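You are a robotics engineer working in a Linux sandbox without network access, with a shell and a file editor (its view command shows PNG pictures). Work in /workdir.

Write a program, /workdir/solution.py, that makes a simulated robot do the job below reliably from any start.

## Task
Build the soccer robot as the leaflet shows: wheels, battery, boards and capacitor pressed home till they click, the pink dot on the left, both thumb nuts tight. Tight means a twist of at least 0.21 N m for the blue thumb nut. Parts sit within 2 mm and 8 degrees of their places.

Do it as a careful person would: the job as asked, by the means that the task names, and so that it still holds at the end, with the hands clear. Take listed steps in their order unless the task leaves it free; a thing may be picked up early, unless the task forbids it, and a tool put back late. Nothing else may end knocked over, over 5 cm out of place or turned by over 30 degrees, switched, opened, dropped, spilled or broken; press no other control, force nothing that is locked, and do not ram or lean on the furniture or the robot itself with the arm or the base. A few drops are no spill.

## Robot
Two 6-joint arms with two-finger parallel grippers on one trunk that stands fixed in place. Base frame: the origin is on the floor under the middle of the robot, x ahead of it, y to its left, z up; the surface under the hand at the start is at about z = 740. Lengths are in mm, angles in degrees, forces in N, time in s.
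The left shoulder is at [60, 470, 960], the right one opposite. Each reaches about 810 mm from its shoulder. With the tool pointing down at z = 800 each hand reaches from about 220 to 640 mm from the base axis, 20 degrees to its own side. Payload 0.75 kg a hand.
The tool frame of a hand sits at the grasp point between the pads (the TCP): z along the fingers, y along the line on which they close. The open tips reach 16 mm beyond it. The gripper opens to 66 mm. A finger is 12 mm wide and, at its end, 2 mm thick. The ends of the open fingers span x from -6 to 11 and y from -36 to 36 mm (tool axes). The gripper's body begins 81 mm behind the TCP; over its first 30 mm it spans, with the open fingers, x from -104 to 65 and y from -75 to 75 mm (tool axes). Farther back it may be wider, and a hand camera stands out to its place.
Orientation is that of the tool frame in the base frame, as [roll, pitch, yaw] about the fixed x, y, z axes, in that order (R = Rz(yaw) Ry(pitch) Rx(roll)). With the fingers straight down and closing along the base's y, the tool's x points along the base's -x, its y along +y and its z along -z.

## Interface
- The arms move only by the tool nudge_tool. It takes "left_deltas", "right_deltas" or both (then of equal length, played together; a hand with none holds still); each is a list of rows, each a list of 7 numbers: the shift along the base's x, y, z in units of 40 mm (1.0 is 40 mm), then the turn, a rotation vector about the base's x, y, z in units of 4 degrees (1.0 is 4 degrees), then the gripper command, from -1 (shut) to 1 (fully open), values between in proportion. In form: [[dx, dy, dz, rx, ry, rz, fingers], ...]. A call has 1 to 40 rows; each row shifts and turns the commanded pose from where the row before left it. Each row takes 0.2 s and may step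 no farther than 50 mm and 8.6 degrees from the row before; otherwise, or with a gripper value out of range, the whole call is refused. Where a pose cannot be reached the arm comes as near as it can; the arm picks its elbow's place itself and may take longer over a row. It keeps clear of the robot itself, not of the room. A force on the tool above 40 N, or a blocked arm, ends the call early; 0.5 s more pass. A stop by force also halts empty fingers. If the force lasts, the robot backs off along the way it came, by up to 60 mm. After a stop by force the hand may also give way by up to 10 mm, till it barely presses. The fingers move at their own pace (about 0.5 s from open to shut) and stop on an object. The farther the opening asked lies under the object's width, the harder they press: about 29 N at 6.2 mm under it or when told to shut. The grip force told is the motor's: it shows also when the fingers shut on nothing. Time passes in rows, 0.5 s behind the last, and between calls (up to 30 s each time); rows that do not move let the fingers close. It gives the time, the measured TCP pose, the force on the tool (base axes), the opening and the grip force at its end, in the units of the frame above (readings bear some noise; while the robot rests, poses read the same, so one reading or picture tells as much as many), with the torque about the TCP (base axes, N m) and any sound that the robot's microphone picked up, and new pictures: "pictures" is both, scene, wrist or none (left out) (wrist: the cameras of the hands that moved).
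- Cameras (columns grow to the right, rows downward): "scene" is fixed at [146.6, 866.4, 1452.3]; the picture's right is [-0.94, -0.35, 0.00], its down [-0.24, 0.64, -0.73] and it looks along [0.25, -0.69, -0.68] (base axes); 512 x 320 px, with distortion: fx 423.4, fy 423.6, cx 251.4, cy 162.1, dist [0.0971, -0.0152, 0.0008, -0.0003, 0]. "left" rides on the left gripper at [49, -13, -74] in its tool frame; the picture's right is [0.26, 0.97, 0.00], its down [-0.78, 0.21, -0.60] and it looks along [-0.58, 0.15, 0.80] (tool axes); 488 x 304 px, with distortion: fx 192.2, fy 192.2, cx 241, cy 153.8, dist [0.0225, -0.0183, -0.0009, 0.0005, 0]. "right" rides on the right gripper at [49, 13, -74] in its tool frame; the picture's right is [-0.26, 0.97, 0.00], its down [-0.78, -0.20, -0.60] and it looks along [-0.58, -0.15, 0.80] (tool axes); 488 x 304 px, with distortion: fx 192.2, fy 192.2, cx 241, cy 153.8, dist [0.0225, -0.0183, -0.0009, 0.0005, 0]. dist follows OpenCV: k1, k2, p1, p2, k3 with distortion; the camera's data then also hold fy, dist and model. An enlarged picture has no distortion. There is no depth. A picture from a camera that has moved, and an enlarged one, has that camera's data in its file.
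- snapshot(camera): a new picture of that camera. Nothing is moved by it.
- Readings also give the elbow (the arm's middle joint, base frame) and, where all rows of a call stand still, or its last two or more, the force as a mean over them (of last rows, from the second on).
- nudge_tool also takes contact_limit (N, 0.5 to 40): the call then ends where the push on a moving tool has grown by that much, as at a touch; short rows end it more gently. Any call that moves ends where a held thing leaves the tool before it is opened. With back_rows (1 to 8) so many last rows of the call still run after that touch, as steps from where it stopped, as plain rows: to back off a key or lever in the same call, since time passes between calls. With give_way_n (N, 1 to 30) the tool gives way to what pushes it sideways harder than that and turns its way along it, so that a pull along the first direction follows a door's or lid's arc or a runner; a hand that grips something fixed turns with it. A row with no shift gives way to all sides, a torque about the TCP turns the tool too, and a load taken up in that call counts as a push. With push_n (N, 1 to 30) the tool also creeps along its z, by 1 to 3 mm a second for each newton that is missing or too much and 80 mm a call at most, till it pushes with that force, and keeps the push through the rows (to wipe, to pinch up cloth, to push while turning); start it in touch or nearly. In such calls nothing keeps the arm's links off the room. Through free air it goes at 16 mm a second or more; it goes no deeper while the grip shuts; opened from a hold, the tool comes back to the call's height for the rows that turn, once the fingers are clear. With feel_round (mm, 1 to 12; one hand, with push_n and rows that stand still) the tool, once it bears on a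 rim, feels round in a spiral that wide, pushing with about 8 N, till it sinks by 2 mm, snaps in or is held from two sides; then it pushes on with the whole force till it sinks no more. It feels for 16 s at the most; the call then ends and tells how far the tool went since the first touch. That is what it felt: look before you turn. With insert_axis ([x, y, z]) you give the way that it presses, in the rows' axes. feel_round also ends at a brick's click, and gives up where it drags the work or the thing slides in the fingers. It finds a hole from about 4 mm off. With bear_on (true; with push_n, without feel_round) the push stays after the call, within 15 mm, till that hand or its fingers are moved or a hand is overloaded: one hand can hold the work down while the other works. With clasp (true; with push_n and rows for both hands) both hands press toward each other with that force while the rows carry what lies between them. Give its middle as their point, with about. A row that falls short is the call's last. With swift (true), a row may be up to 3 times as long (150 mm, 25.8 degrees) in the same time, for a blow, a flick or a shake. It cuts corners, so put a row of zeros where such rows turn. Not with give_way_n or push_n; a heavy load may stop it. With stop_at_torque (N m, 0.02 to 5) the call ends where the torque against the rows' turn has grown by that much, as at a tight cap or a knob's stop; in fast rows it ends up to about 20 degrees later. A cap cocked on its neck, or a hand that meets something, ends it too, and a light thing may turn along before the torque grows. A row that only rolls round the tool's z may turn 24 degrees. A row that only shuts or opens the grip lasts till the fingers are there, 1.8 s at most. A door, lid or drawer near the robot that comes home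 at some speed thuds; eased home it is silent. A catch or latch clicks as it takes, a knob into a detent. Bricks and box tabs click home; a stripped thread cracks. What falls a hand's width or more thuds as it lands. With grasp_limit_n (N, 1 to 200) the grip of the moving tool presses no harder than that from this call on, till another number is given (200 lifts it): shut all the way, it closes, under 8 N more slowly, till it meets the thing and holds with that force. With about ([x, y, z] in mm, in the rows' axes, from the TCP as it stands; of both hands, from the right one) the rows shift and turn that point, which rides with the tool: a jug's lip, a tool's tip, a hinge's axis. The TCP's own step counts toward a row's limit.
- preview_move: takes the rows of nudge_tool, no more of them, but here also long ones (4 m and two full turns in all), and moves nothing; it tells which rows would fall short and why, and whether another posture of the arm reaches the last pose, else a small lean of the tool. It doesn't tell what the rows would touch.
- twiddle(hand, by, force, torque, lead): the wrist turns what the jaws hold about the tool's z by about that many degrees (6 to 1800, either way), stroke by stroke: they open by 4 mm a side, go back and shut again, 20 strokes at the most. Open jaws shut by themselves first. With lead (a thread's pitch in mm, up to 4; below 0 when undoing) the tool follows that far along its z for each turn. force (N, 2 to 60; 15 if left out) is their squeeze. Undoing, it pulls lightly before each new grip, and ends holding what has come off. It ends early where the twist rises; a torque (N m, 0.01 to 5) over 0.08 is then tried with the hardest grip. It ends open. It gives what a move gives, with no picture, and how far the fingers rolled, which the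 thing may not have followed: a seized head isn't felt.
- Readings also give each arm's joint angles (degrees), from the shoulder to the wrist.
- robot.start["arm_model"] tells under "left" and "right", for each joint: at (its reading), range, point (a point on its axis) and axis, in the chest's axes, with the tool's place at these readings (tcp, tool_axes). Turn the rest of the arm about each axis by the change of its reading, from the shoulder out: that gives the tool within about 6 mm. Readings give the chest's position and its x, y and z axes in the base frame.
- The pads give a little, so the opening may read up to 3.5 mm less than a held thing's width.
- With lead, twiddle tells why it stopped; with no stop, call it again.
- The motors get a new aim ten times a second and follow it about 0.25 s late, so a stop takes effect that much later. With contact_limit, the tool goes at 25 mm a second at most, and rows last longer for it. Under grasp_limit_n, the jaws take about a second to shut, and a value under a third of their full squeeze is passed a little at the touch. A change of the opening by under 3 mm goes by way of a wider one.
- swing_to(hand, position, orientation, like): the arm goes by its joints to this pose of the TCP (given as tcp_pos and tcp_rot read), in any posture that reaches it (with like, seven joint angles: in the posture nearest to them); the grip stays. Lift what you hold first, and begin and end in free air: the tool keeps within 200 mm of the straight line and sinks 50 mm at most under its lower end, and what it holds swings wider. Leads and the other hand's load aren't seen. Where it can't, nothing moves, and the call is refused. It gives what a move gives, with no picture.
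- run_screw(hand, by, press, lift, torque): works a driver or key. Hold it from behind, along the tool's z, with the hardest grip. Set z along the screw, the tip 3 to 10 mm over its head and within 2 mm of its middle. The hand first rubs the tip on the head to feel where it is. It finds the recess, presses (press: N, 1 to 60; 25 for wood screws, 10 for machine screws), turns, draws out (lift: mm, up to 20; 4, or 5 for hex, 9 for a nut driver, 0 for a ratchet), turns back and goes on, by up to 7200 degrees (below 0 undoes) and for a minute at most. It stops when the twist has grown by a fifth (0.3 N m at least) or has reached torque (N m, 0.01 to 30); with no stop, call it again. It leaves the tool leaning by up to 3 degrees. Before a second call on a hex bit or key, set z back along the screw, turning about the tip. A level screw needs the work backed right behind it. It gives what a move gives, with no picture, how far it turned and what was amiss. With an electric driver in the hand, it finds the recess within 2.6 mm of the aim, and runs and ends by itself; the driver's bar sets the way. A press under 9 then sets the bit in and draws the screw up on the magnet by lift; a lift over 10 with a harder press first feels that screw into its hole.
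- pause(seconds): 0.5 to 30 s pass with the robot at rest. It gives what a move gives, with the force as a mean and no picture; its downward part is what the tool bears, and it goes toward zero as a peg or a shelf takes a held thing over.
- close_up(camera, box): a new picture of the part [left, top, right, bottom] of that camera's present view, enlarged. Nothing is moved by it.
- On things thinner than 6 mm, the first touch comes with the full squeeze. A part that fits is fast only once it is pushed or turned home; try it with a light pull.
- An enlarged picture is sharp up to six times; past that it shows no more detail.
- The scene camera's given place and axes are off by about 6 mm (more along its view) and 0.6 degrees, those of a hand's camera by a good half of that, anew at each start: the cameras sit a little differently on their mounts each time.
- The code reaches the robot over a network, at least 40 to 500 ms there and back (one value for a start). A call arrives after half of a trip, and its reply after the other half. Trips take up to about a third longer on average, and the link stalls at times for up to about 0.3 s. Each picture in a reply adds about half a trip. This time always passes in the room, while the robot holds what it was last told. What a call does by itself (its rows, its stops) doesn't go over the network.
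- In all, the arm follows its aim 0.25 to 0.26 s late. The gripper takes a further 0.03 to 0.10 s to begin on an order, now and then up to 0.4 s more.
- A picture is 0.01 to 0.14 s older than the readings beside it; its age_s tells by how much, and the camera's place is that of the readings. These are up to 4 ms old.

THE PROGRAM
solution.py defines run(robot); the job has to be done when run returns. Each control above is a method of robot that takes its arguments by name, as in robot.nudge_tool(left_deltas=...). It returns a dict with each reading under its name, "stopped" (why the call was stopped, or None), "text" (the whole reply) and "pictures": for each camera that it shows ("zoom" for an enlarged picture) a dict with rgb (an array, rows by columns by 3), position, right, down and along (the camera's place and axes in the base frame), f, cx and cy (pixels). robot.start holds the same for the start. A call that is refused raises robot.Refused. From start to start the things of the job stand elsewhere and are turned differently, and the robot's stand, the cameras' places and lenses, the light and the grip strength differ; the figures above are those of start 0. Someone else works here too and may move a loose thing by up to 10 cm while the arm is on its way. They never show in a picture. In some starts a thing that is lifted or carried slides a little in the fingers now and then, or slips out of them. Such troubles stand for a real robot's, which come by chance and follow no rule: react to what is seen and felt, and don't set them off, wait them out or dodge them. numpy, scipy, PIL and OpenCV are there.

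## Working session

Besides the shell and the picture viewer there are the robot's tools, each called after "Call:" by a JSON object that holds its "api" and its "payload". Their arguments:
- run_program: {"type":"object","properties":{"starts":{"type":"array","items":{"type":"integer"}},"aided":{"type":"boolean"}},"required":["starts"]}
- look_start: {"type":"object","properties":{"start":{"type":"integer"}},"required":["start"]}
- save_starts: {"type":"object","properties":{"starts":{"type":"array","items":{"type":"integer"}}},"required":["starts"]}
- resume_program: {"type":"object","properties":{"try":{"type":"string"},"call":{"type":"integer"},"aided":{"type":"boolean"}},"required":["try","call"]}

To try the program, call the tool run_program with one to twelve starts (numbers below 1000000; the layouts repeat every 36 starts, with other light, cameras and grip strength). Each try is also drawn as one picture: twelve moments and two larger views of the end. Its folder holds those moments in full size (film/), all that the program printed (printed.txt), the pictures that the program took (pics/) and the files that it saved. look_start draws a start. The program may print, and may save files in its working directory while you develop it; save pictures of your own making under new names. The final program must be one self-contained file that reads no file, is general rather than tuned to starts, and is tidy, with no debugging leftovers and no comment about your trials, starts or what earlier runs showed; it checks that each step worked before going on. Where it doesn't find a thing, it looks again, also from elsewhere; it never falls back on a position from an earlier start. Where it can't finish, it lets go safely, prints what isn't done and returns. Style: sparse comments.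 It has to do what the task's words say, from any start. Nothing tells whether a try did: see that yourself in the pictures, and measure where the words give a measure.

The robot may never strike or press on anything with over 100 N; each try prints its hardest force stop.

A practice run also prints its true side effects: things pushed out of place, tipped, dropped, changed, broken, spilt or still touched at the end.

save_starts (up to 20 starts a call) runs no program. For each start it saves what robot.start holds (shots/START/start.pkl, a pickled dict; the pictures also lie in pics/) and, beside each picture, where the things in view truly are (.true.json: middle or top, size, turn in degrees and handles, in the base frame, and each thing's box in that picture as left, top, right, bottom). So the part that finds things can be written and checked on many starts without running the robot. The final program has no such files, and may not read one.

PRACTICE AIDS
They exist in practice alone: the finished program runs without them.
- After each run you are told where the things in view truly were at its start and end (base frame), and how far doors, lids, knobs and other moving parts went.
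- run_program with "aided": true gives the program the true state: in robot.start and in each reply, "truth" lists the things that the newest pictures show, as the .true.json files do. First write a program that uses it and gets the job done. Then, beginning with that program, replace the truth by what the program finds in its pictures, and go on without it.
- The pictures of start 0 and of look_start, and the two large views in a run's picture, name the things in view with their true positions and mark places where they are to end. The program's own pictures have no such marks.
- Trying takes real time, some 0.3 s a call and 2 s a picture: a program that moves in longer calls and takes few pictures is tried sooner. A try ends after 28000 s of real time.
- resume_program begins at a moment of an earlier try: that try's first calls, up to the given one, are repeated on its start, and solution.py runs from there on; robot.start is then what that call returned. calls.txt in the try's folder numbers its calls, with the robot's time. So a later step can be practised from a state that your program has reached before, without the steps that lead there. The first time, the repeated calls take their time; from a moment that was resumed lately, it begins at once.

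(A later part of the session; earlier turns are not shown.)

```bash
cd /workdir && cat dev/job.py dev/trace.py dev/stub.py dev/t7.py dev/truth.py dev/show.py
```

```text
# ---------------------------------------------------------------- the work

CLICKS = ('wheel', 'battery', 'capacitor', 'blue', 'red')


class Dropped(Trouble):
    """The part is no longer in the hand."""


def box_round(thing, T=None, margin=0.):
    shape = thing.kind.shape
    corners = np.array(np.meshgrid(*np.c_[shape.lo - margin, shape.hi + margin])).reshape(3, -1).T
    return apply(thing.T if T is None else T, corners)


def misfit(kind, T, goal):
    """Shift of the part's middle and its turn from T to the goal, leaving out turns that change nothing."""
    shift = apply(goal, kind.shape.mid) - apply(T, kind.shape.mid)
    if kind.round:
        a, b = T[:3, 2], goal[:3, 2] * (np.sign(T[:3, 2] @ goal[:3, 2]) if kind.name == 'spacer' else 1)
        return np.r_[shift, unit(np.cross(a, b)) * np.degrees(np.arccos(np.clip(a @ b, -1, 1)))]
    return np.r_[shift, rotvec(goal[:3, :3] @ T[:3, :3].T)]


class Job:
    def __init__(self, robot):
        self.robot, self.world = robot, World()
        self.arms = {side: Arm(robot, side) for side in SIDES}

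    # ---- moving

    def route(self, arm, goal):
        """Joint readings that lead to the goal clear of everything, lifted as far as that takes."""
        world, side, other = self.world, arm.side, self.arms[OTHER[arm.side]]
        points = thin(np.vstack(world.around(SHOULDER[side], 1100, arm.held)), 7)
        tall = thin(points[points[:, 2] > TABLE + 60], 20)
        bodies = [(gripper(side, opened(max(arm.width, 33 * arm.grip + 33), 1)), EYE)]
        if arm.held:
            bodies.append((arm.held.kind.bounds, inv(arm.hold.grip)))

        def room(q):
            T = fk(side, q + arm.offsets)
            near = points[np.abs(points - T[:3, 3]).max(1) < 270]
            gaps = [min(clearance(shape, T @ H, near), apply(T @ H, shape.tips)[:, 2].min() - TABLE) for shape, H in bodies]
            return min(*gaps, limb_gap(side, q, tall), arms_gap(side, q + arm.offsets, other.side, other.q + other.offsets) / 3)

        ends = np.array([arm.q, goal])
        apart = np.abs(np.diff(ends, axis=0)[0]) @ (8, 8, 5, 3, 3, 1.2)
        s = (1 - np.cos(np.linspace(0, np.pi, int(apart / 45) + 4)))[:, None] / 2
        floor = np.minimum(10, np.minimum(room(arm.q) - 1 + s * apart / 12, room(goal) - 1 + (1 - s) * apart / 12))[:, 0]
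        best = -np.inf, None
        for lift, draw in ((0, 0), (30, 0), (70, 0), (120, 30), (180, 80), (120, 150), (250, 150)):
            path = ends[0] + s * (ends[1] - ends[0])
            if lift:
                u = np.linspace(0, 1, len(s))
                for k in range(1, len(s) - 1):
                    path[k, :3] = raised(side, path[k], *np.multiply((lift, draw), min(1, 3.5 * u[k], 3.5 - 3.5 * u[k])))
            gap = min(room(q) - f for q, f in zip(path[1:-1], floor[1:-1]))
            best = max(best, (gap, path), key=lambda b: b[0])
            if gap >= 0:
                break
        trace('route', side, best[0], lift, len(s))
        if best[0] < -6:
            raise Trouble('no free way for the %s arm' % side)
        return best[1][1:]

    def travel(self, arm, G):
        q = arm.aim(G)
        if np.isnan(q).any():
            raise Trouble('a pose is out of reach')
        arm.follow(self.route(arm, q))
        self.check(arm)

    def check(self, arm):
        if arm.held and arm.width < max(arm.hold.width - 7, -1):
            raise Dropped('the %s slipped out' % arm.held.kind.name)
        if arm.reply['stopped']:
            raise Trouble('the %s arm was stopped: %s' % (arm.side, arm.reply['stopped']))

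    def rest(self, arm):
        k = 1 if arm.side == 'left' else -1
        if k * arm.T[1, 3] < 420 or arm.T[2, 3] < 930:
            self.travel(arm, pose((380, 470 * k, 980), DOWN))

    # ---- seeing

    def scenery(self, view, *without):
        things = [(t.kind.shape, t.T) for t in self.world.things if t not in without and t is not self.world.carried]
        for arm in self.arms.values():
            things.append((fingers_shape(round(arm.width, 1)), view.tool if arm is view.arm else arm.T))
            if arm.held and arm.held not in without:
                things.append((arm.held.kind.shape, arm.T @ inv(arm.hold.grip)))
        eye, ahead = view.T[:3, 3], view.rays(view.size / 2)
        cone = np.arctan(np.linalg.norm(view.size) / 2 / view.f)
        return [(shape, T) for shape, T in things for to in [apply(T, shape.mid) - eye]
                if np.arccos(unit(to) @ ahead) < cone + np.arcsin(min(1, shape.radius / np.linalg.norm(to)))]

    def find(self, view, thing, slack, hunt, T=None, fix=EYE):
        """Pose and share of edges found of a part that is looked for at T, with the rest of the scene moved by fix."""
        T = thing.T if T is None else T
        others = [(shape, U if U is view.tool else fix @ U) for shape, U in self.scenery(view, thing)]
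        found, share, cov = locate(view, thing.kind.shape, T, others, slack, hunt, spins=(0, 7.5, -7.5) if thing.kind.name == 'wheel' else (0,))
        trace('find', view, [(thing.kind.shape, found)], others, share, found, T, cov)
        return found, share

    def sight(self, view, fix=EYE, *without):
        """The correction that lays the assembly as it is known on the assembly in this picture; None if none does."""
        chassis = self.world.chassis
        riders = [t for t in self.world.things if t.fitted and t.kind.name in ('motor', 'deck', 'solenoid') and t not in without]
        others = [(shape, U if U is view.tool else fix @ U) for shape, U in self.scenery(view, chassis, *riders)]
        T, share, cov = locate(view, chassis.kind.shape, fix @ chassis.T, others, (2, 2, 2, .6, .6, .8), 9,
                               [(t.kind.shape, inv(chassis.T) @ t.T) for t in riders])
        trace('sight', view, [(t.kind.shape, T @ inv(chassis.T) @ t.T) for t in (chassis, *riders)], others, share, T, chassis.T, cov)
        return T @ inv(chassis.T) if share > 0.5 else None

    def feel(self, arm, view, fix=EYE, loose=1.):
        """Measure how the part sits in the hand."""
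        slack = spread(np.multiply((1.5, .4, 1.5, 1, 2.5, 1), loose), view.tool)
        found, share = self.find(view, arm.held, slack, 8, view.tool @ inv(arm.hold.grip), fix)
        if share > 0.45:
            arm.hold = arm.hold._replace(grip=inv(found) @ view.tool)
        return share

    # ---- taking

    def take(self, thing, hold):
        arm, kind = self.arms[hold.side], thing.kind
        self.rest(self.arms[OTHER[hold.side]])
        G = hold.part @ hold.grip
        arm.grip = 1.
        self.travel(arm, back(G, STANDOFF))
        for distance, slack in ((22, (4, 4, 1.5, .5, .5, 5)), (0, (1.5, 1.5, 1, .4, .4, 2))):
            T, share = self.find(arm.look(box_round(thing, margin=3 * slack[0])), thing, slack, 3 * slack[0])
            if share < 0.45:
                raise Trouble('the %s is not where it was' % kind.name)
            G, thing.T = nudged(G, misfit(kind, thing.T, T), thing.centre), T
            arm.grip = opened(hold.width) / 33 - 1
            arm.line(back(G, distance), pace=10)
            self.check(arm)
        arm.settle(G, 1.8, tries=2)
        arm.fingers(0)
        trace('note', 'gripped', kind.name, arm.width, hold.width, arm.miss(G))
        if abs(arm.width - hold.width + 1.5) > 4.5:
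            raise Trouble('the %s is not in the grip' % kind.name)
        arm.held = self.world.carried = thing
        arm.hold = hold._replace(grip=inv(thing.T) @ G @ pose(apply(inv(G), arm.T[:3, 3]) * (1, 0, 1)))
        arm.line(pose(Z * 45) @ arm.T, pace=10, free=False)
        self.check(arm)
        self.feel(arm, arm.look(box_round(thing, arm.T @ inv(arm.hold.grip), 6)))

    def hand_over(self, giver, taker_hold):
        thing, taker = giver.held, self.arms[taker_hold.side]
        cost, T = meeting(self.world, thing.kind, giver.hold, taker_hold, True)
        if T is None:
            raise Trouble('the hands cannot meet')
        self.travel(giver, T @ giver.hold.grip)
        taker.grip = 1.
        self.travel(taker, back(T @ taker_hold.grip, STANDOFF))
        T = giver.T @ inv(giver.hold.grip)
        for distance, slack in ((22, (3, 3, 3, 1.2, 1.2, 1.2)), (0, (1.2, 1.2, 1.2, 1, 1, 1))):
            view = taker.look(box_round(thing, T, 20))
            view.on_table = False
            hand = fingers_shape(round(giver.width, 1))
            others = [(s, U) for s, U in self.scenery(view, thing) if s is not hand or U is view.tool]
            found, share, cov = locate(view, thing.kind.shape, T, others, slack, 12, [(hand, giver.hold.grip)], good=0.6)
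            trace('meet', view, [(thing.kind.shape, found), (hand, found @ giver.hold.grip)], others, share, found, T, cov)
            if share > 0.4:
                T = found
            taker.grip = opened(taker_hold.width) / 33 - 1
            taker.line(back(T @ taker_hold.grip, distance), pace=10)
            self.check(taker)
        taker.settle(T @ taker_hold.grip, 1.5, tries=2)
        taker.fingers(0)
        trace('note', 'taken', taker.width, taker_hold.width, taker.miss(T @ taker_hold.grip))
        if abs(taker.width - taker_hold.width + 1.5) > 4.5:
            raise Trouble('the %s did not change hands' % thing.kind.name)
        giver.fingers(opened(giver.hold.width, 9))
        taker.held, taker.hold, giver.held = thing, taker_hold, None
        giver.line(back(giver.T, STANDOFF), pace=10)
        self.rest(giver)
        view = taker.look(box_round(thing, taker.T @ inv(taker_hold.grip), 6))
        view.on_table = False
        self.feel(taker, view, loose=1.5)

    # ---- putting

    def aim_at(self, arm, seat, way, fix):
        """Look at the part and its seat. Gives the tool's pose at the seat, the part's leading point and the new fix."""
        thing, mid = arm.held, arm.held.kind.shape.mid
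        view = arm.look(np.vstack([box_round(thing, arm.T @ inv(arm.hold.grip), 5), box_round(thing, seat, 35)]))
        fix = self.sight(view, fix)
        if fix is None:
            raise Trouble('the chassis is not where it was')
        self.feel(arm, view, fix)
        T = arm.T @ inv(arm.hold.grip)
        G = nudged(arm.T, misfit(thing.kind, T, fix @ seat), apply(T, mid))
        return G, apply(inv(arm.T), apply(T, mid) - way * thing.kind.lead), fix

    def approach(self, arm, seat, goal, fix):
        """Bring the part just before its seat, in one direction, so that the joints' friction does not turn round."""
        way, aside = goal.way, np.zeros(3)
        for attempt in range(4):
            for height in (12, 7, 4, 1.5)[attempt > 0:]:
                if height > 2:
                    G, lead, fix = self.aim_at(arm, seat, way, fix)
                arm.line(pose(way * (goal.stroke + height) + aside) @ G, pace=6)
                self.check(arm)
                off = arm.miss(G, lead)[:3]
                left, off = -off @ way, off - way * (off @ way)
                aside = np.clip(aside + 0.35 * off * (height < 10), -1.5, 1.5)
                trace('note', 'near', left - goal.stroke, off, arm.miss(G, lead)[3:], arm.force)
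                if left < goal.stroke + 2.5:
                    break
            if np.linalg.norm(off) < 0.9 + 0.2 * attempt:
                break
            arm.line(pose(way * (goal.stroke + 13)) @ G, pace=8)
        return G, lead, aside, fix

    def slide(self, arm, G, lead, aside, goal, until):
        """Lead the part toward its seat till it meets resistance. Gives the way that is left."""
        way, calm, stalls = goal.way, arm.force @ goal.way, 0
        left = -arm.miss(G, lead)[:3] @ way
        while left > until and stalls < 3:
            step = 3 if left > goal.stroke - 7 or left < 9 or stalls else min(8, left - 6)
            arm.line(pose(way * max(left - step, until - 1) + aside) @ G, pace=4, free=False)
            was, left = left, -arm.miss(G, lead)[:3] @ way
            trace('note', 'down', left, arm.miss(pose(way * left) @ G, lead), arm.force, arm.heard)
            self.check(arm)
            pressed = way[2] > 0.9 and arm.force @ way > calm + 2.5
            stalls = stalls + 1 + pressed if was - left < 0.3 * step or pressed else 0
        return left

    def release(self, arm):
        arm.relax()
        arm.fingers(opened(arm.hold.width, 5))
        arm.held = self.world.carried = None
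        arm.line(back(arm.T, 30), pace=8, free=False)
        arm.grip = 1.
        arm.line(pose(Z * 15) @ back(arm.T, 20))

    def put(self, arm, goal):
        thing, way = arm.held, goal.way
        name = thing.kind.name
        place = min((Station(self.world, arm.side, thing, goal, arm.hold, askew).best(0) for askew in (False, True)), key=lambda h: h.cost)
        if not np.isfinite(place.cost):
            raise Trouble('the %s cannot be put on its place with this grip' % name)
        self.travel(arm, pose(way * (goal.stroke + 32)) @ place.part @ arm.hold.grip)
        arm.line(pose(way * (goal.stroke + 20)) @ place.part @ arm.hold.grip, pace=8)
        arm.heard, fix = '', EYE
        if not goal.final:
            G = place.part @ arm.hold.grip
            arm.line(pose(way * goal.stroke) @ G, pace=8)
            self.slide(arm, G, np.zeros(3), np.zeros(3), goal, -3)
            thing.T = place.part
            return self.release(arm)
        for attempt in range(4):
            G, lead, aside, fix = self.approach(arm, place.part, goal, fix)
            left = self.slide(arm, G, lead, aside, goal, 0 if name in CLICKS else 2)
            if left < 5:
                break
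            arm.line(pose(way * (goal.stroke + 18)) @ G, pace=6, free=False)
        else:
            raise Trouble('the %s does not go in' % name)
        for force in (5, 9, 13, 17, 21, 25) if name in CLICKS else ():
            if 'click' in arm.heard:
                break
            arm.push(G, -way * force, lead)
            trace('note', 'push', force, arm.miss(G, lead), arm.force, arm.heard, arm.reply['stopped'])
            if arm.reply['stopped']:
                break
        thing.T, thing.fitted = goal.T @ inv(place.part) @ place.part, True
        self.release(arm)
        view = arm.look(box_round(thing, margin=35))
        fix = self.sight(view, fix, thing)
        if fix is not None:
            T, share = self.find(view, thing, (2, 2, 2, 3, 3, 3), 6, fix @ (place.part if thing.kind.round else thing.T), fix)
            trace('note', 'after', misfit(thing.kind, inv(fix) @ T, thing.T), 'along', misfit(thing.kind, inv(fix) @ T, thing.T)[:3] @ way)

    def fit_one(self, name):
        world = self.world
        for _ in range(12):
            arm = next((a for a in self.arms.values() if a.held), None)
            way = choose(world, [arm.held], world.goals(name), arm.hold) if arm else choose(world, world.loose(name), world.goals(name))
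            if way.thing is None:
                raise Trouble('no way to fit the %s' % name)
            trace('note', 'WAY', name, way.hold.side, way.cost, way.goal and way.goal.final, way.taker and way.taker.side, way.hold.grip[:3, 2:].T.ravel())
            if not arm:
                self.take(way.thing, way.hold)
            elif way.taker:
                self.hand_over(arm, way.taker)
            else:
                self.put(arm, way.goal)
                if way.goal.final:
                    return

    # ---- getting to know the arms

    def view_pose(self, arm, point, yaw, tilt, roll, distance):
        """A tool pose that shows the point in the part of the picture that the fingers leave free."""
        out = point - SHOULDER[arm.side]
        R = turn(Z * (np.degrees(np.arctan2(out[1], out[0])) + yaw)) @ turn(-Y * tilt) @ DOWN @ turn(Z * roll)
        return pose(point - R @ apply(arm.camera, unit((0, -0.5, 1)) * distance), R)

    def calibrate(self):
        chassis, sights = self.world.chassis, []
        guess, shape = chassis.T, chassis.kind.shape
        for arm in self.arms.values():
            arm.anchor()
        for arm in self.arms.values():
            self.rest(self.arms[OTHER[arm.side]])
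            for k, wish in enumerate(((0, 20, 0), (30, 40, 0), (0, 55, 30), (-30, 40, 0), (0, 25, -100), (0, 30, 140))):
                poses = (self.view_pose(arm, chassis.centre, wish[0] * f, wish[1] + more, wish[2], 270) for more in (0, 10, 20, 30) for f in (1, 0.6))
                G = next((G for G in poses if strain(ik(arm.side, G)) < 6), None)
                if G is None:
                    continue
                self.travel(arm, G)
                arm.send([arm.cmd])
                if not any(s[0] is arm for s in sights):
                    view = View(self.robot.close_up(camera=arm.side, box=[120, 60, 360, 210])['pictures']['zoom'], arm.nominal)
                    view.on_table = False
                    T, share, cov = fit([view], fingers_shape(arm.width), EYE, slack=(5, 5, 5, .35, .35, .35), reach=8)
                    trace('mount', view, [(fingers_shape(arm.width), T)], [], share, T, EYE, cov)
                    if share > 0.6:
                        arm.mount = inv(T) @ arm.nominal
                rough = sum(s[0] is arm for s in sights) < 2
                view = arm.look(box_round(chassis, margin=25 if rough else 0))
                others = [(fingers_shape(arm.width), view.tool)]
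                T, share, cov = max((fit([view], shape, nudged(chassis.T, np.r_[0, 0, 0, 0, 0, a], chassis.centre), others, (20, 20, 20, 4, 4, 4), 8, 45)
                                     for a in ((0, 6, -6) if rough else (0,))), key=lambda f: f[1])
                trace('calib', view, [(shape, T)], others, share, T, chassis.T, cov)
                if share > 0.55:
                    sights.append((arm, view.q, inv(view.T) @ T, cov))
                    chassis.T = calibrate(list(self.arms.values()), sights, chassis.T, guess)
        return sights


import pickle, time, traceback
np.set_printoptions(precision=1, suppress=True, linewidth=200)
LOG = open('log.txt', 'w'); PICS = []; CLOCK = [0., 0]; ROWS = []
def fmt(a):
    if isinstance(a, (float, np.floating)): return '%.1f' % a
    return str(a)
def overlay(view, things, others, text):
    im = (255 * (view.rgb[..., ::-1] / 255.) ** 0.7).astype(np.uint8)
    for i, (shape, T) in enumerate(things):
        e = Edges(view, shape, T, list(others) + things[:i] + things[i + 1:], gap=4, most=1500)
        if not len(e.P): continue
        _, uv, _, off, q = e.search(T, 2., 1.)
        for p, o, qq in zip(uv, off, q):
            x, y = p.round().astype(int); im[y, x] = (0, 255, 0) if qq > .25 and abs(o) < 1.3 else (0, 0, 255)
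    cv2.putText(im, text, (3, 13), 0, 0.45, (0, 255, 255), 1)
    return im
def shape_name(shape):
    return next((k.name for k in KINDS.values() if k.shape is shape), None) or ('fingers', 2 * shape.hi[1] - 54)
def trace(tag, *a):
    if tag == 'reply':
        arm, r = a; CLOCK[0] = r['clock']
        ROWS.append((r['clock'], arm.side, getattr(arm, 'cmd', arm.q).copy(), arm.q.copy(), np.r_[r[arm.side + '_force'], r[arm.side + '_ft_torque']], arm.width))
        extra = [l for l in r.get('text', '').splitlines() if not l.startswith(('left_', 'right_', 'clock', 'chest')) and 'joints allow' not in l and 'stops so far' not in l]
        if extra and r['clock'] > 0: print('%.0f   ~' % CLOCK[0], ' | '.join(extra)[:300], file=LOG)
    elif tag == 'note' or tag == 'route':
        if tag == 'note' or a[1] < 0: print('%.0f' % CLOCK[0], *[tag] * (tag == 'route'), *map(fmt, a), file=LOG)
    else:
        view, things, others, share, T, T0, cov = a; n = CLOCK[1] = CLOCK[1] + 1; mid = things[0][0].mid
        print('%.0f #%d' % (CLOCK[0], n), tag, '%.2f' % share, 'moved', apply(T, mid) - apply(T0, mid), rotvec(T[:3, :3] @ T0[:3, :3].T), 'sd', np.sqrt(np.diag(cov)).max().round(2), file=LOG)
        pickle.dump(dict(tag=tag, rgb=cv2.imencode('.jpg', view.rgb, [1, 97])[1], f=view.f, c=view.c, T=view.T, tool=getattr(view, 'tool', None), on_table=view.on_table, share=share, T0=T0,
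                         things=[(shape_name(s), U) for s, U in things], others=[(shape_name(s), U) for s, U in others]), open('f%03d.pkl' % n, 'wb'))
    LOG.flush()
class Counting:
    def __init__(s, robot, n=0): s.robot, s.n = robot, n
    def __getattr__(s, name):
        f = getattr(s.robot, name)
        if name in ('start', 'Refused'): return f
        def call(**k):
            s.n += 1; return f(**k)
        return call
def save(job, name):
    w = job.world; ix = lambda t: t and w.things.index(t)
    trace('note', 'SAVED', name, 'call', job.robot.n)
    pickle.dump(dict(n=job.robot.n, arms={s: {k: v for k, v in vars(a).items() if k not in ('robot', 'reply', 'held', 'hold')} for s, a in job.arms.items()},
                     things=[(t.kind.name, {k: v for k, v in vars(t).items() if k != 'kind'}) for t in w.things],
                     world={k: v for k, v in vars(w).items() if k not in ('things', 'chassis', 'carried')}), open('s%04d.pkl' % job.robot.n, 'wb'))
def restore(job, path):
    d = pickle.load(open(path, 'rb')); w = job.world; job.robot.n = d['n']
    for s, a in job.arms.items(): vars(a).update(d['arms'][s])
    for name, v in d['things']:
        t = Thing(KINDS[name], None); vars(t).update(v); w.things.append(t)
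        if name == 'chassis': w.chassis = t
    vars(w).update(d['world'])

def stub(job):
    w = job.world; seen = {}
    for t in job.robot.start['truth']: seen[t['name'], tuple(t['centre'])] = t
    w.things = [t for t in map(from_truth, seen.values()) if t]
    o = np.round((w.loose('red')[0].centre - (394, -153, 768)) / 50) * 50
    w.chassis = Thing(KINDS['chassis'], pose(o + (450, 40, 774.5))); w.things.append(w.chassis); w.chassis.fitted = True
    w.meeting_point = np.array([320 + o[0] * .6, 0, 950.])
    w.bare = np.mgrid[270 + o[0]:640 + o[0]:15, -450:520:15].reshape(2, -1).T
    w.clutter = np.vstack([np.mgrid[405:475:5, 215:430:5, 745:765:5].reshape(3, -1).T, np.mgrid[690:700:10, -60:330:10, 750:1000:10].reshape(3, -1).T]) + o
    if not w.loose('capacitor'): w.things.append(Thing(KINDS['capacitor'], spin(Z, -78, o + (444.5, -310, 740))))
    for p in ((255, 99), (270, -70)): w.things.append(Thing(KINDS['nut'], pose(o + (*p, 740))))
def run(robot):
    job = Job(Counting(robot))
    try:
        stub(job); job.calibrate(); save(job, 'cal'); trace('note', 'chassis', job.world.chassis.T[:3, 3], rotvec(job.world.chassis.T))
        for name in STEPS[:-1]:
            while job.world.goals(name):
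                job.fit_one(name); save(job, name)
    except Exception:
        traceback.print_exc(file=LOG); print(traceback.format_exc()[-300:])
    LOG.flush(); pickle.dump(ROWS, open('rows.pkl', 'wb'))
def from_truth(t):
    n = t['name']; c = np.array(t['centre']); yaw = t['yaw']; tilt = t['tilt']
    name = next((v for k, v in (('motor', 'motor'), ('solenoid', 'solenoid'), ('deck', 'deck'), ('bar', 'bar'), ('spacer', 'spacer'), ('wheel', 'wheel'), ('battery', 'battery'),
            ('red driver', 'red'), ('blue control', 'blue'), ('capacitor', 'capacitor'), ('nut', 'nut')) if k in n), None)
    if name is None: return None
    R = turn(Z * (yaw + 90))
    if tilt > 60: R = R @ turn(X * 90)
    mid = {'motor': (0, 0, 34), 'solenoid': (-6, 0, 12), 'deck': (8, 0, 6), 'bar': (0, 0, 4), 'spacer': (0, 0, 20), 'wheel': (0, 0, 8), 'battery': (0, -2.5, 13), 'red': (-1, 0, 24),
           'blue': (-1, 0, 24), 'capacitor': (0, 0, 22.5), 'nut': (0, 0, 7.5)}[name]
    return Thing(KINDS[name], pose(c - R @ mid, R))
# show.py RUN n n n ... : overlays of fit records -> v/m.png
exec(open('/workdir/dev/tools.py').read())
def shp(n): return KINDS[n].shape if isinstance(n, str) else fingers_shape(round(n[1], 1))
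def rec(run, n):
    d = pickle.load(open(glob.glob(f'/workdir/runs/{run}*/f{int(n):03d}.pkl')[0], 'rb'))
    v = View(dict(rgb=cv2.imdecode(d['rgb'], 1), f=d['f'], cx=d['c'][0], cy=d['c'][1], right=X, down=Y, along=Z, position=0 * X), d['T'])
    v.tool, v.on_table = d['tool'], d['on_table']
    return v, [(shp(n), T) for n, T in d['things']], [(shp(n), T) for n, T in d['others']], d
if __name__ == '__main__':
    ims = []; k = 1; raw = False
    for n in sys.argv[2:]:
        if n == 'x2': k = 2; continue
        if n == 'raw': raw = not raw; continue
        v, things, others, d = rec(sys.argv[1], n)
        ims.append(overlay(v, [] if raw else things, k, others, '#%s %s %.2f' % (n, d['tag'], d['share'])))
    sheet(ims, min(len(ims), 3 if k == 1 else 2))
```

View /workdir/start0/pics/000_scene.png

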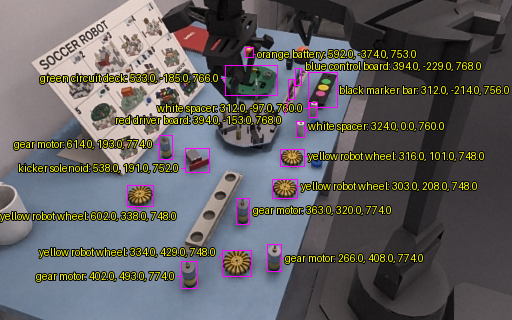

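```bash
cd /workdir && cat dev/tools.py && grep -v "sight\|find\|calib" runs/021_start0/log.txt | tr -s ' ' | tail -75 | cut -c1-170; ls runs/021_start0 | head -30; ls runs/021_start0/*.pkl | grep "/s"
```

```text
import pickle, glob, sys, time, json
def trace(*a, **k): pass
for f in ('kin', 'vis', 'parts', 'arm', 'plan', 'job'):
    exec(compile(open(f'/workdir/dev/{f}.py').read(), f'/workdir/dev/{f}.py', 'exec'))
np.set_printoptions(precision=2, suppress=True, linewidth=200)

def overlay(view, things, k=2, others=(), text=''):
    im = cv2.resize(view.rgb[..., ::-1], None, fx=k, fy=k, interpolation=cv2.INTER_CUBIC)
    im = (255 * (im / 255.) ** 0.7).astype(np.uint8)
    for i, (shape, T) in enumerate(things):
        e = Edges(view, shape, T, list(others) + things[:i] + things[i + 1:], gap=3, most=3000)
        if not len(e.P): continue
        _, uv, _, off, q = e.search(T, 2., 1.)
        for p, o, qq in zip(uv, off, q):
            x, y = ((p + .5) * k - .5).round().astype(int)
            im[y:y + 1 + (k > 1), x:x + 1 + (k > 1)] = (0, 255, 0) if qq > .25 and abs(o) < 1.3 else (0, 0, 255)
    cv2.putText(im, text, (3, 13), 0, 0.45, (0, 255, 255), 1)
    return im

def sheet(ims, cols, out='/workdir/v/m.png'):
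    h = max(i.shape[0] for i in ims); w = max(i.shape[1] for i in ims)
    M = np.zeros(((len(ims) + cols - 1) // cols * h, cols * w, 3), np.uint8)
    for k, i in enumerate(ims): M[k // cols * h:k // cols * h + i.shape[0], k % cols * w:k % cols * w + i.shape[1]] = i
    cv2.imwrite(out, M)

def loadpic(path):
    d = json.load(open(path[:-4] + '.json')); d['rgb'] = cv2.imread(path)[..., ::-1].copy()
    return d

def bundle(build, P, free, items, iters=6, reach=4., prior=1.0, slack=(30, 30, 30, 10, 10, 10), verbose=True):
    """items: [view, T, others]; refines P[free] and each T."""
    P0 = dict(P)
    for it in range(iters):
        r = max(2., reach / 1.4 ** it)
        shape = build(P)
        var = [build({**P, k: P[k] + 0.02}) for k in free]
        n = len(free); m = len(items)
        H = np.zeros((n + 6 * m,) * 2); g = np.zeros(n + 6 * m)
        H[:n, :n] += np.eye(n) / prior ** 2; g[:n] -= np.array([P[k] - P0[k] for k in free]) / prior ** 2
        tot = hit = 0
        for i, item in enumerate(items):
            view, T, others = item[:3]
            e = Edges(view, shape, T, others, gap=3, most=2000)
            W, uv, across, off, q = e.search(T, r, 1.)
            eye = apply(inv(T), view.T[:3, 3])
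            Jp = np.array([((view.project(apply(T, s.outline(eye, 1, e.counts)[0][e.index])) - uv) * across).sum(1) / 0.02 for s in var]).reshape(n, -1).T
            Jp[np.abs(Jp) > 60] = 0
            J = np.c_[Jp, edge_rows(view, W, across, apply(T, shape.mid))]
            w = e.weight * q / (1 + (off / (0.5 * r)) ** 2) ** 2
            idx = np.r_[np.arange(n), n + 6 * i + np.arange(6)]
            H[np.ix_(idx, idx)] += J.T @ (J * w[:, None]); g[idx] += J.T @ (w * off)
            H[np.ix_(idx[n:], idx[n:])] += np.diag(1 / np.square(np.array(item[3] if len(item) > 3 else slack, float)))
            tot += e.weight.sum(); hit += (e.weight * (q > .25) * (np.abs(off) < 1.3)).sum()
        d = np.linalg.solve(H, g) * 1.3
        for k, v in zip(free, d): P[k] = P[k] + v
        for i, item in enumerate(items): item[1] = nudged(item[1], d[n + 6 * i:n + 6 * i + 6], apply(item[1], shape.mid))
    if verbose: print('share %.3f' % (hit / tot), ' '.join(f'{k}={P[k]:.2f}' for k in free))
    return P

def arms0():
    class R: start = pickle.load(open('/workdir/shots/0/start.pkl', 'rb'))
    E, C = pickle.load(open('/workdir/v/arms0.pkl', 'rb')); A = {}
    for s in E: A[s] = Arm(R, s); A[s].errors, A[s].mount = E[s]
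    return A, C
def calview(arm, pic, j5=0):
    v = View(pic); v.q = ik(arm.side, pose(arm.shift) @ v.read @ inv(arm.nominal)); return arm.place(v)
13 #1 mount 0.96 moved [-4. 1.8 4.4] [ 0. -0.3 0.2] sd 0.15
63 #7 mount 0.81 moved [ 1. -2.8 4.3] [ 0.2 -0. 0.7] sd 0.22
97 SAVED cal call 36
97 chassis [446. 38.2 774.8] [-0. 0. 0.4]
97 WAY solenoid left 0.0 True None [ 0. 0. -1. 3. 0. 21.6]
116 gripped solenoid 24.4 26.0 [-0.2 1.3 -0.2 0.1 0.1 0.2]
119 WAY solenoid left 0.6 True None [-0. 0. -1. 4.2 -0.2 21.8]
127 near 11.2 [-0.1 0.5 -0. ] [ 0.1 -0.2 -0.2] [-0.4 0.2 1.2]
129 near 5.0 [-0. 0.4 -0. ] [ 0.2 -0.1 -0. ] [ 2.1 -1.6 1.7]
131 near 4.1 [-0.2 0.1 -0. ] [-0.1 0.1 -0. ] [ 1.5 -1.4 1.5]
133 near 1.4 [ 0.3 0.7 -0. ] [ 0.1 0. -0. ] [-0.2 -0.7 2.6]
134 down 6.9 [-0.1 0.2 -0. 0.1 0.1 -0. ] [ 1.2 -0.3 1.3] 
135 down 3.5 [-0.3 -0.1 0. 0.2 0.1 -0.1] [ 1.6 -1.4 0.8] 
137 down -0.1 [ 0. -0.5 0. -0.1 0. 0. ] [-5.8 9.4 1. ] 
143 after [-1.2 0.1 -0.9 -1.3 0.6 -0.2] along -0.9
143 SAVED solenoid call 62
143 WAY motor left 6.2 True None [-0.9 0. -0.5 5.9 0. 32.4]
160 gripped motor 24.1 25 [-0.1 0.2 -0.4 0.1 0.1 -0.1]
162 WAY motor left 3.7 True None [ 0.8 0.4 -0.5 -5.4 -2.8 32.5]
179 near 12.2 [-0.5 0.6 -0. ] [-0.3 -0.2 -0.1] [ 0.3 -0.2 3.3]
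181 near 8.7 [-0.9 0.8 -0. ] [-0.1 -0.1 0.2] [ 0.5 -1.6 1.7]
183 near 5.5 [-0.8 0.1 0. ] [ 0. 0.1 -0.4] [ 0.5 -0.9 2.6]
184 near 3.0 [-0.6 -0.3 0. ] [ 0. 0.1 -0.5] [ 1. -1. 2.7]
186 down 18.3 [-0.5 -0.6 0. -0.2 -0. -0.5] [0.4 0. 2.8] 
187 down 15.7 [-0.1 0.2 -0. 0. 0.1 -0.1] [-1.1 1.8 3.5] 
188 down 12.3 [ 1.4 -0. -0. -0. -0.3 0.2] [-1.2 1.1 3. ] 
190 down 10.8 [ 0.8 0.3 -0. 0. -0.2 -0. ] [-3.4 3.2 5.3] 
191 down 10.6 [ 0.8 0.4 -0. 0.1 -0.1 0.1] [-4. 5.6 7.8] 
196 near 12.0 [ 0.4 0.6 -0. ] [ 0.2 -0.1 -0.1] [0. 0.3 2.4]
198 near 7.1 [-0.2 0.6 -0. ] [-0.3 0. 0.1] [-0.2 -0.9 2.7]
200 near 4.3 [ 0.3 0.3 -0. ] [-0.1 -0.1 -0. ] [0.6 0. 2.9]
202 near 1.3 [ 0.3 0.2 -0. ] [-0.1 -0.1 0.1] [-0.2 0. 2.9]
203 down 15.8 [ 0.5 -0.1 -0. -0.2 -0.1 -0. ] [-1.4 1.1 2.9] 
204 down 13.2 [-0.2 0.5 -0. -0.1 -0.1 0.1] [ 1. -0.5 2.3] 
206 down 12.3 [-0.4 0.5 -0. -0. 0.1 0.1] [-1.6 3. 5.9] 
207 down 12.1 [-0.5 0.4 -0. -0. 0.1 0. ] [-4.1 3.6 7.3] 
211 near 11.3 [-0.5 0.8 -0. ] [-0.1 0.1 0.1] [0.1 1.3 1.7]
213 near 7.3 [-0.1 0.8 -0. ] [ 0.1 -0. -0.1] [1.7 0. 2.6]
216 near 5.0 [-0.9 1.1 -0. ] [0.2 0.2 0.2] [ 1.1 -1.7 1.9]
217 near 1.8 [-0.2 0.3 -0. ] [ 0.1 -0. -0. ] [ 1.5 -0.1 2.9]
218 down 17.1 [ 0.2 0.3 -0. 0.1 0. 0.1] [-0.4 0.2 4.1] 
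220 down 15.0 [-0.1 0.4 -0. 0.2 0.1 0.1] [ 0.9 -0.1 2.6] 
221 down 12.4 [-0.2 0.1 -0. 0.2 0. 0.1] [-0.1 -0.5 2.2] 
222 down 11.9 [-0.6 0.4 -0. 0.4 0.2 -0. ] [-2.3 2.2 8.1] 
224 down 10.4 [ 0.3 -0.5 0. -0.1 -0.1 -0.1] [-1.8 3.3 4.7] 
225 down 9.9 [ 0.1 -0.8 0. -0.2 0.1 0.1] [-5.9 6.6 10. ] 
226 down 9.5 [ 0.2 -1.1 0. -0.2 0.1 0.2] [-4.9 7. 8.2] 
231 near 11.8 [-0.5 0.2 0. ] [-0.1 0.2 0. ] [-6. 5.8 0.7]
233 near 7.5 [-0.2 0. 0. ] [ 0.1 -0. -0.2] [-6.1 7. 0.9]
236 near 3.5 [ 0.8 0.9 -0. ] [-0.1 -0.1 0.3] [-4.8 5.9 1.2]
237 near 2.7 [-0.7 1.4 -0. ] [0.1 0.4 0.1] [ 1.7 -0.6 2.4]
241 near 8.2 [-1.1 -0.1 0. ] [-0. 0.4 0.3] [-0.2 0.2 1.6]
243 near 4.7 [ 0.1 -0.5 0. ] [0.2 0. 0.2] [-0.4 0.9 3. ]
244 near 2.0 [ 0. -0.2 0. ] [-0. 0.1 0.1] [1.6 0.4 2.8]
246 down 16.2 [ 0.8 -0.4 0. -0.2 -0.1 0.2] [-1.1 2. 2.7] 
247 down 13.2 [ 0.6 -0.2 -0. -0.1 -0. 0.3] [-1.5 0.3 2.5] 
248 down 11.8 [-0.1 -0.2 0. -0. 0.1 0.3] [-1.8 3.3 6.5] 
250 down 11.5 [-0.2 -0.2 0. -0. 0.1 0.3] [-2.2 3.9 7.5] 
Traceback (most recent call last):
 File "solution.py", line 1744, in run
 job.fit_one(name); save(job, name)
 ~~~~~~~~~~~^^^^^^
 File "solution.py", line 1618, in fit_one
 self.put(arm, way.goal)
 ~~~~~~~~^^^^^^^^^^^^^^^
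 File "solution.py", line 1589, in put
 raise Trouble('the %s does not go in' % name)
<run_path>.Trouble: the motor does not go in
calls.txt
f001.pkl
f002.pkl
f003.pkl
f004.pkl
f005.pkl
f006.pkl
f007.pkl
f008.pkl
f009.pkl
f010.pkl
f011.pkl
f012.pkl
f013.pkl
f014.pkl
f015.pkl
f016.pkl
f017.pkl
f018.pkl
f019.pkl
f020.pkl
f021.pkl
f022.pkl
f023.pkl
f024.pkl
f025.pkl
f026.pkl
f027.pkl
f028.pkl
f029.pkl
runs/021_start0/s0036.pkl
runs/021_start0/s0062.pkl
```

```bash
cd /workdir && ls runs/021_start0 | grep -v pkl; ls runs/021_start0/film; grep "#" runs/021_start0/log.txt | tail -8 | tr -s ' '; ./py dev/show.py 021 x2 $(grep "#" runs/021_start0/log.txt | tail -2 | sed 's/.*#\([0-9]*\).*/\1/')
```

```text
calls.txt
film
film.png
log.txt
pics
printed.txt
solution.py
00_0s.png
01_20s.png
02_35s.png
03_62s.png
04_77s.png
05_104s.png
06_117s.png
07_137s.png
08_162s.png
09_194s.png
10_216s.png
11_252s.png
231 #47 sight 0.91 moved [ 1.6 0.3 -0.3] [-0. 0.3 -0.3] sd 0.18
231 #48 find 0.80 moved [0.1 0. 0. ] [-0.9 -0.7 0.1] sd 1.18
233 #49 sight 0.90 moved [1.5 0.5 0.1] [ 0. 0.2 -0.2] sd 0.16
233 #50 find 0.79 moved [0.1 0. 0.1] [-0.6 -0.5 0.1] sd 1.12
239 #51 sight 0.90 moved [1.5 0.3 0.2] [-0. 0.1 -0.3] sd 0.17
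239 #52 find 0.79 moved [-0. -0. 0.] [-0.2 -0.2 0.1] sd 1.1
241 #53 sight 0.91 moved [ 1.4 0.4 -0.2] [-0. 0.1 -0.3] sd 0.16
241 #54 find 0.82 moved [-0. -0. -0.] [-0.2 -0.1 0. ] sd 1.1
```

View /workdir/v/m.png

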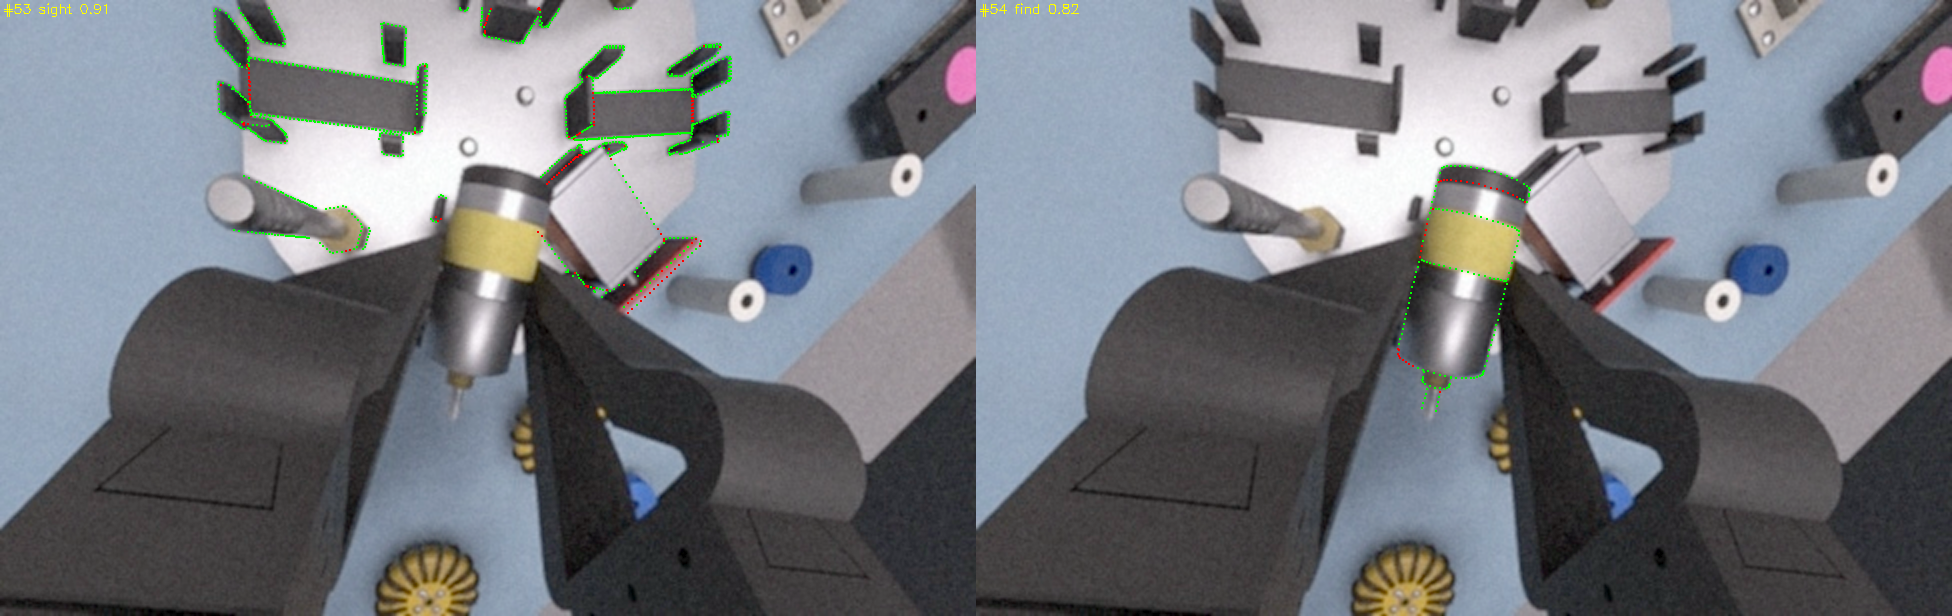

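```bash
cd /workdir && tail -12 runs/021_start0/calls.txt | cut -c1-150; cat dev/t8.py | head -30; cat > dev/t8.py <<'EOF'
def run(robot):
    r = robot.close_up(camera='scene', box=[190, 70, 310, 160])
    for t in r.get('truth', []):
        if 'motor' in t['name'] or 'solen' in t['name']: print(t['name'], t['centre'], t['yaw'], t['tilt'])
    r = robot.snapshot(camera='left')
    for t in r.get('truth', []):
        if 'motor' in t['name'] or 'solen' in t['name']: print(t['name'], t['centre'], t['yaw'], t['tilt'])
    r = robot.snapshot(camera='right')
EOF
cp dev/t8.py solution.py
```

```text
120 236.9 s nudge_tool
121 238.7 s nudge_tool
122 239.1 s close_up
123 240.9 s nudge_tool
124 241.3 s close_up
125 243.0 s nudge_tool
126 244.4 s nudge_tool
127 245.7 s nudge_tool
128 247.1 s nudge_tool
129 248.4 s nudge_tool
130 249.8 s nudge_tool
131 252.1 s nudge_tool

def run(robot):
    job = Job(Counting(robot)); stub(job); out = []
    for a in job.arms.values(): a.anchor()
    a = job.arms['left']; job.rest(job.arms['right'])
    send0 = a.send
    def send(commands, **k):
        c0 = a.cmd.copy(); r = send0(commands, **k); out.append((tag, c0, np.array(commands), a.q.copy(), r['clock'], np.r_[r['left_force'], r['left_ft_torque']])); return r
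    a.send = send
    for q0 in ((-45, 40, 55, 0, 80, 0), (-40, 55, 28, 20, 60, 30)):
        tag = 'go'; a.follow(job.route(a, np.array(q0, float)))
        base = a.q + a.band(a.q).mean(0); a.send([base] * 2)
        J = jacobian('left', a.q); w = np.linalg.svd(J / np.array([1, 1, 1, .3, .3, .3])[:, None])[2][-1]; w = np.array([0, -.5, 1, 0, -.5, 0]) if abs(q0[3]) < 1 else w / w[2]
        tag = 'weak'
        for s in list(np.arange(1, 7)) + list(np.arange(5, -7, -1)) + list(np.arange(-5, 1)): a.send([base + w * s * 0.3])
        tag = 'dither'
        a.send([base + w * 1.0])
        for k in range(6): a.send([base + w + np.array([0, .6 * (-1) ** k, 0, 0, 0, 0])])
        tag = 'j5'
        for s in (1, 2, 3, 4, 3, 2, 1, 0, -1, -2): a.send([base + w + np.array([0, 0, 0, 0, .1 * s, 0])])
        tag = 'wait'; a.send([a.cmd] * 10)
    pickle.dump(out, open('out.pkl', 'wb'))
```

Call:
{"api": "resume_program", "payload": {"try": "021_start0", "call": 130, "aided": true}}

```text
start 0: the program ran to its end; ended at 252 s after 3 calls; force stops 0; side effects: bot motor is still touched; picture: runs/022_start0/film.png
truly, at the start (base frame, mm): gear motor middle [363.0, 320.0, 774.0], turned -22.0 degrees; gear motor middle [266.0, 408.0, 774.0], turned 68.0 degrees; gear motor middle [402.0, 493.0, 774.0], turned 175.0 degrees; gear motor middle [614.0, 193.0, 774.0], turned 171.0 degrees; kicker solenoid middle [538.0, 191.0, 752.0], turned -128.0 degrees; green circuit deck middle [533.0, -185.0, 766.0], turned -90.0 degrees; black marker bar middle [312.0, -214.0, 756.0], turned -91.0 degrees; white spacer middle [324.0, 0.0, 760.0], turned 126.0 degrees; white spacer middle [312.0, -97.0, 760.0], turned -149.0 degrees; yellow robot wheel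 middle [316.0, 101.0, 748.0], turned 0.0 degrees; yellow robot wheel middle [303.0, 208.0, 748.0], turned -36.0 degrees; yellow robot wheel middle [334.0, 429.0, 748.0], turned -77.0 degrees; yellow robot wheel middle [602.0, 338.0, 748.0], turned 90.0 degrees; orange battery middle [592.0, -374.0, 753.0], turned -86.0 degrees; red driver board middle [394.0, -153.0, 768.0], turned -90.0 degrees; blue control board middle [394.0, -229.0, 768.0], turned -90.0 degrees
truly, at the end (base frame, mm): gear motor middle [363.0, 320.0, 774.0], turned -22.0 degrees; gear motor middle [266.0, 408.0, 774.0], turned 68.0 degrees; gear motor middle [402.0, 493.0, 774.0], turned 175.0 degrees; gear motor middle [415.0, 92.0, 801.0], turned 36.0 degrees; kicker solenoid middle [396.0, 40.0, 786.0], turned -90.0 degrees; green circuit deck middle [533.0, -185.0, 766.0], turned -90.0 degrees; black marker bar middle [312.0, -214.0, 756.0], turned -91.0 degrees; white spacer middle [324.0, 0.0, 760.0], turned 126.0 degrees; white spacer middle [312.0, -97.0, 760.0], turned -149.0 degrees; yellow robot wheel middle [316.0, 101.0, 748.0], turned 0.0 degrees; yellow robot wheel middle [303.0, 208.0, 748.0], turned -36.0 degrees; yellow robot wheel middle [334.0, 429.0, 748.0], turned -77.0 degrees; yellow robot wheel middle [602.0, 338.0, 748.0], turned 90.0 degrees; orange battery middle [592.0, -374.0, 753.0], turned -86.0 degrees; red driver board middle [394.0, -153.0, 768.0], turned -90.0 degrees; blue control board middle [394.0, -229.0, 768.0], turned -90.0 degrees
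gear motor [363.0, 320.0, 774.0] -22.0 0
gear motor [266.0, 408.0, 774.0] 68.0 0
gear motor [402.0, 493.0, 774.0] 175.0 0
gear motor [415.0, 92.0, 801.0] 36.0 92
kicker solenoid [396.0, 40.0, 786.0] -90.0 0
gear motor [363.0, 320.0, 774.0] -22.0 0
gear motor [266.0, 408.0, 774.0] 68.0 0
gear motor [402.0, 493.0, 774.0] 175.0 0
gear motor [415.0, 92.0, 801.0] 36.0 92
kicker solenoid [396.0, 40.0, 786.0] -90.0 0
```

```bash
cd /workdir && ls runs/022_start0/pics runs/022_start0/film; ./py -c "
import cv2,glob,numpy as np
f=sorted(glob.glob('runs/022_start0/pics/*.png'))
ims=[cv2.imread(x) for x in f if 'zoom' in x or 'left' in x][-2:]
ims=[cv2.resize((255*(i/255.)**.6).astype('uint8'),None,fx=2,fy=2,interpolation=cv2.INTER_CUBIC) for i in ims]
h=max(i.shape[0] for i in ims)
cv2.imwrite('v/m.png',np.hstack([np.pad(i,((0,h-i.shape[0]),(0,0),(0,0))) for i in ims]))"
```

```text
runs/022_start0/film:
00_0s.png
01_20s.png
02_35s.png
03_62s.png
04_77s.png
05_104s.png
06_117s.png
07_137s.png
08_162s.png
09_194s.png
10_216s.png
11_252s.png

runs/022_start0/pics:
159_zoom.json
159_zoom.png
160_left.json
160_left.png
161_right.json
161_right.png
```

View /workdir/v/m.png

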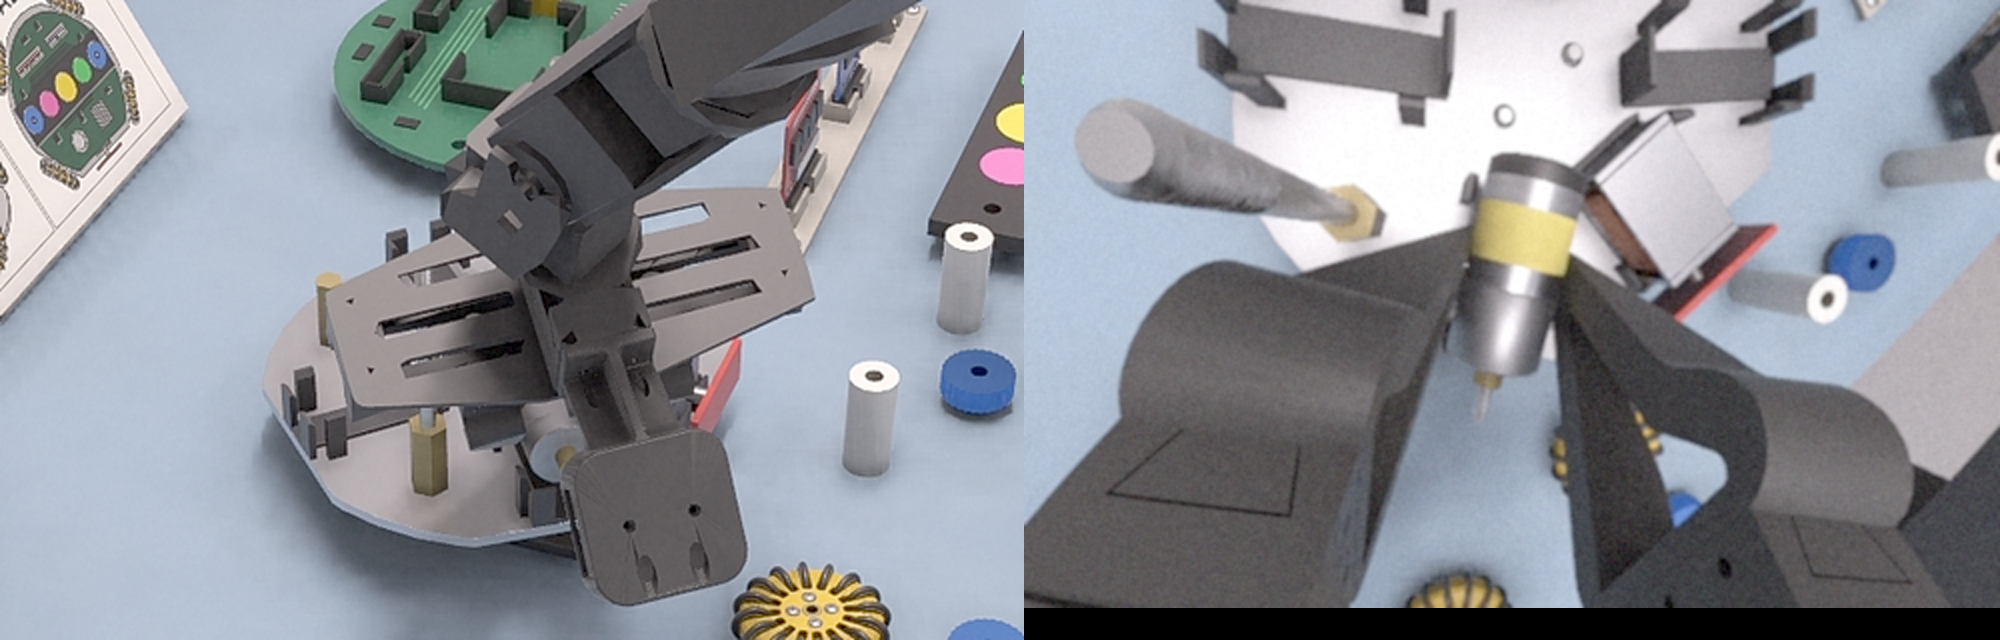

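```bash
cd /workdir && cat > dev/t8.py <<'EOF'
def run(robot):
    def show(r):
        print(' | '.join(l for l in r['text'].splitlines() if not l.startswith(('right_', 'chest', 'left_elbow', 'left_joint')))[:900])
    r = robot.nudge_tool(left_deltas=[[0,0,0,0,0,0,-1]]*2, push_n=4, feel_round=3, insert_axis=[0,0,-1], pictures='wrist')
    show(r)
    for t in r.get('truth', []):
        if t['tilt'] > 20 or 'solen' in t['name']: print(t['name'], t['centre'], t['yaw'], t['tilt'])
    r = robot.close_up(camera='scene', box=[190, 70, 310, 160])
EOF
cp dev/t8.py solution.py
```

```text
(no output)
```

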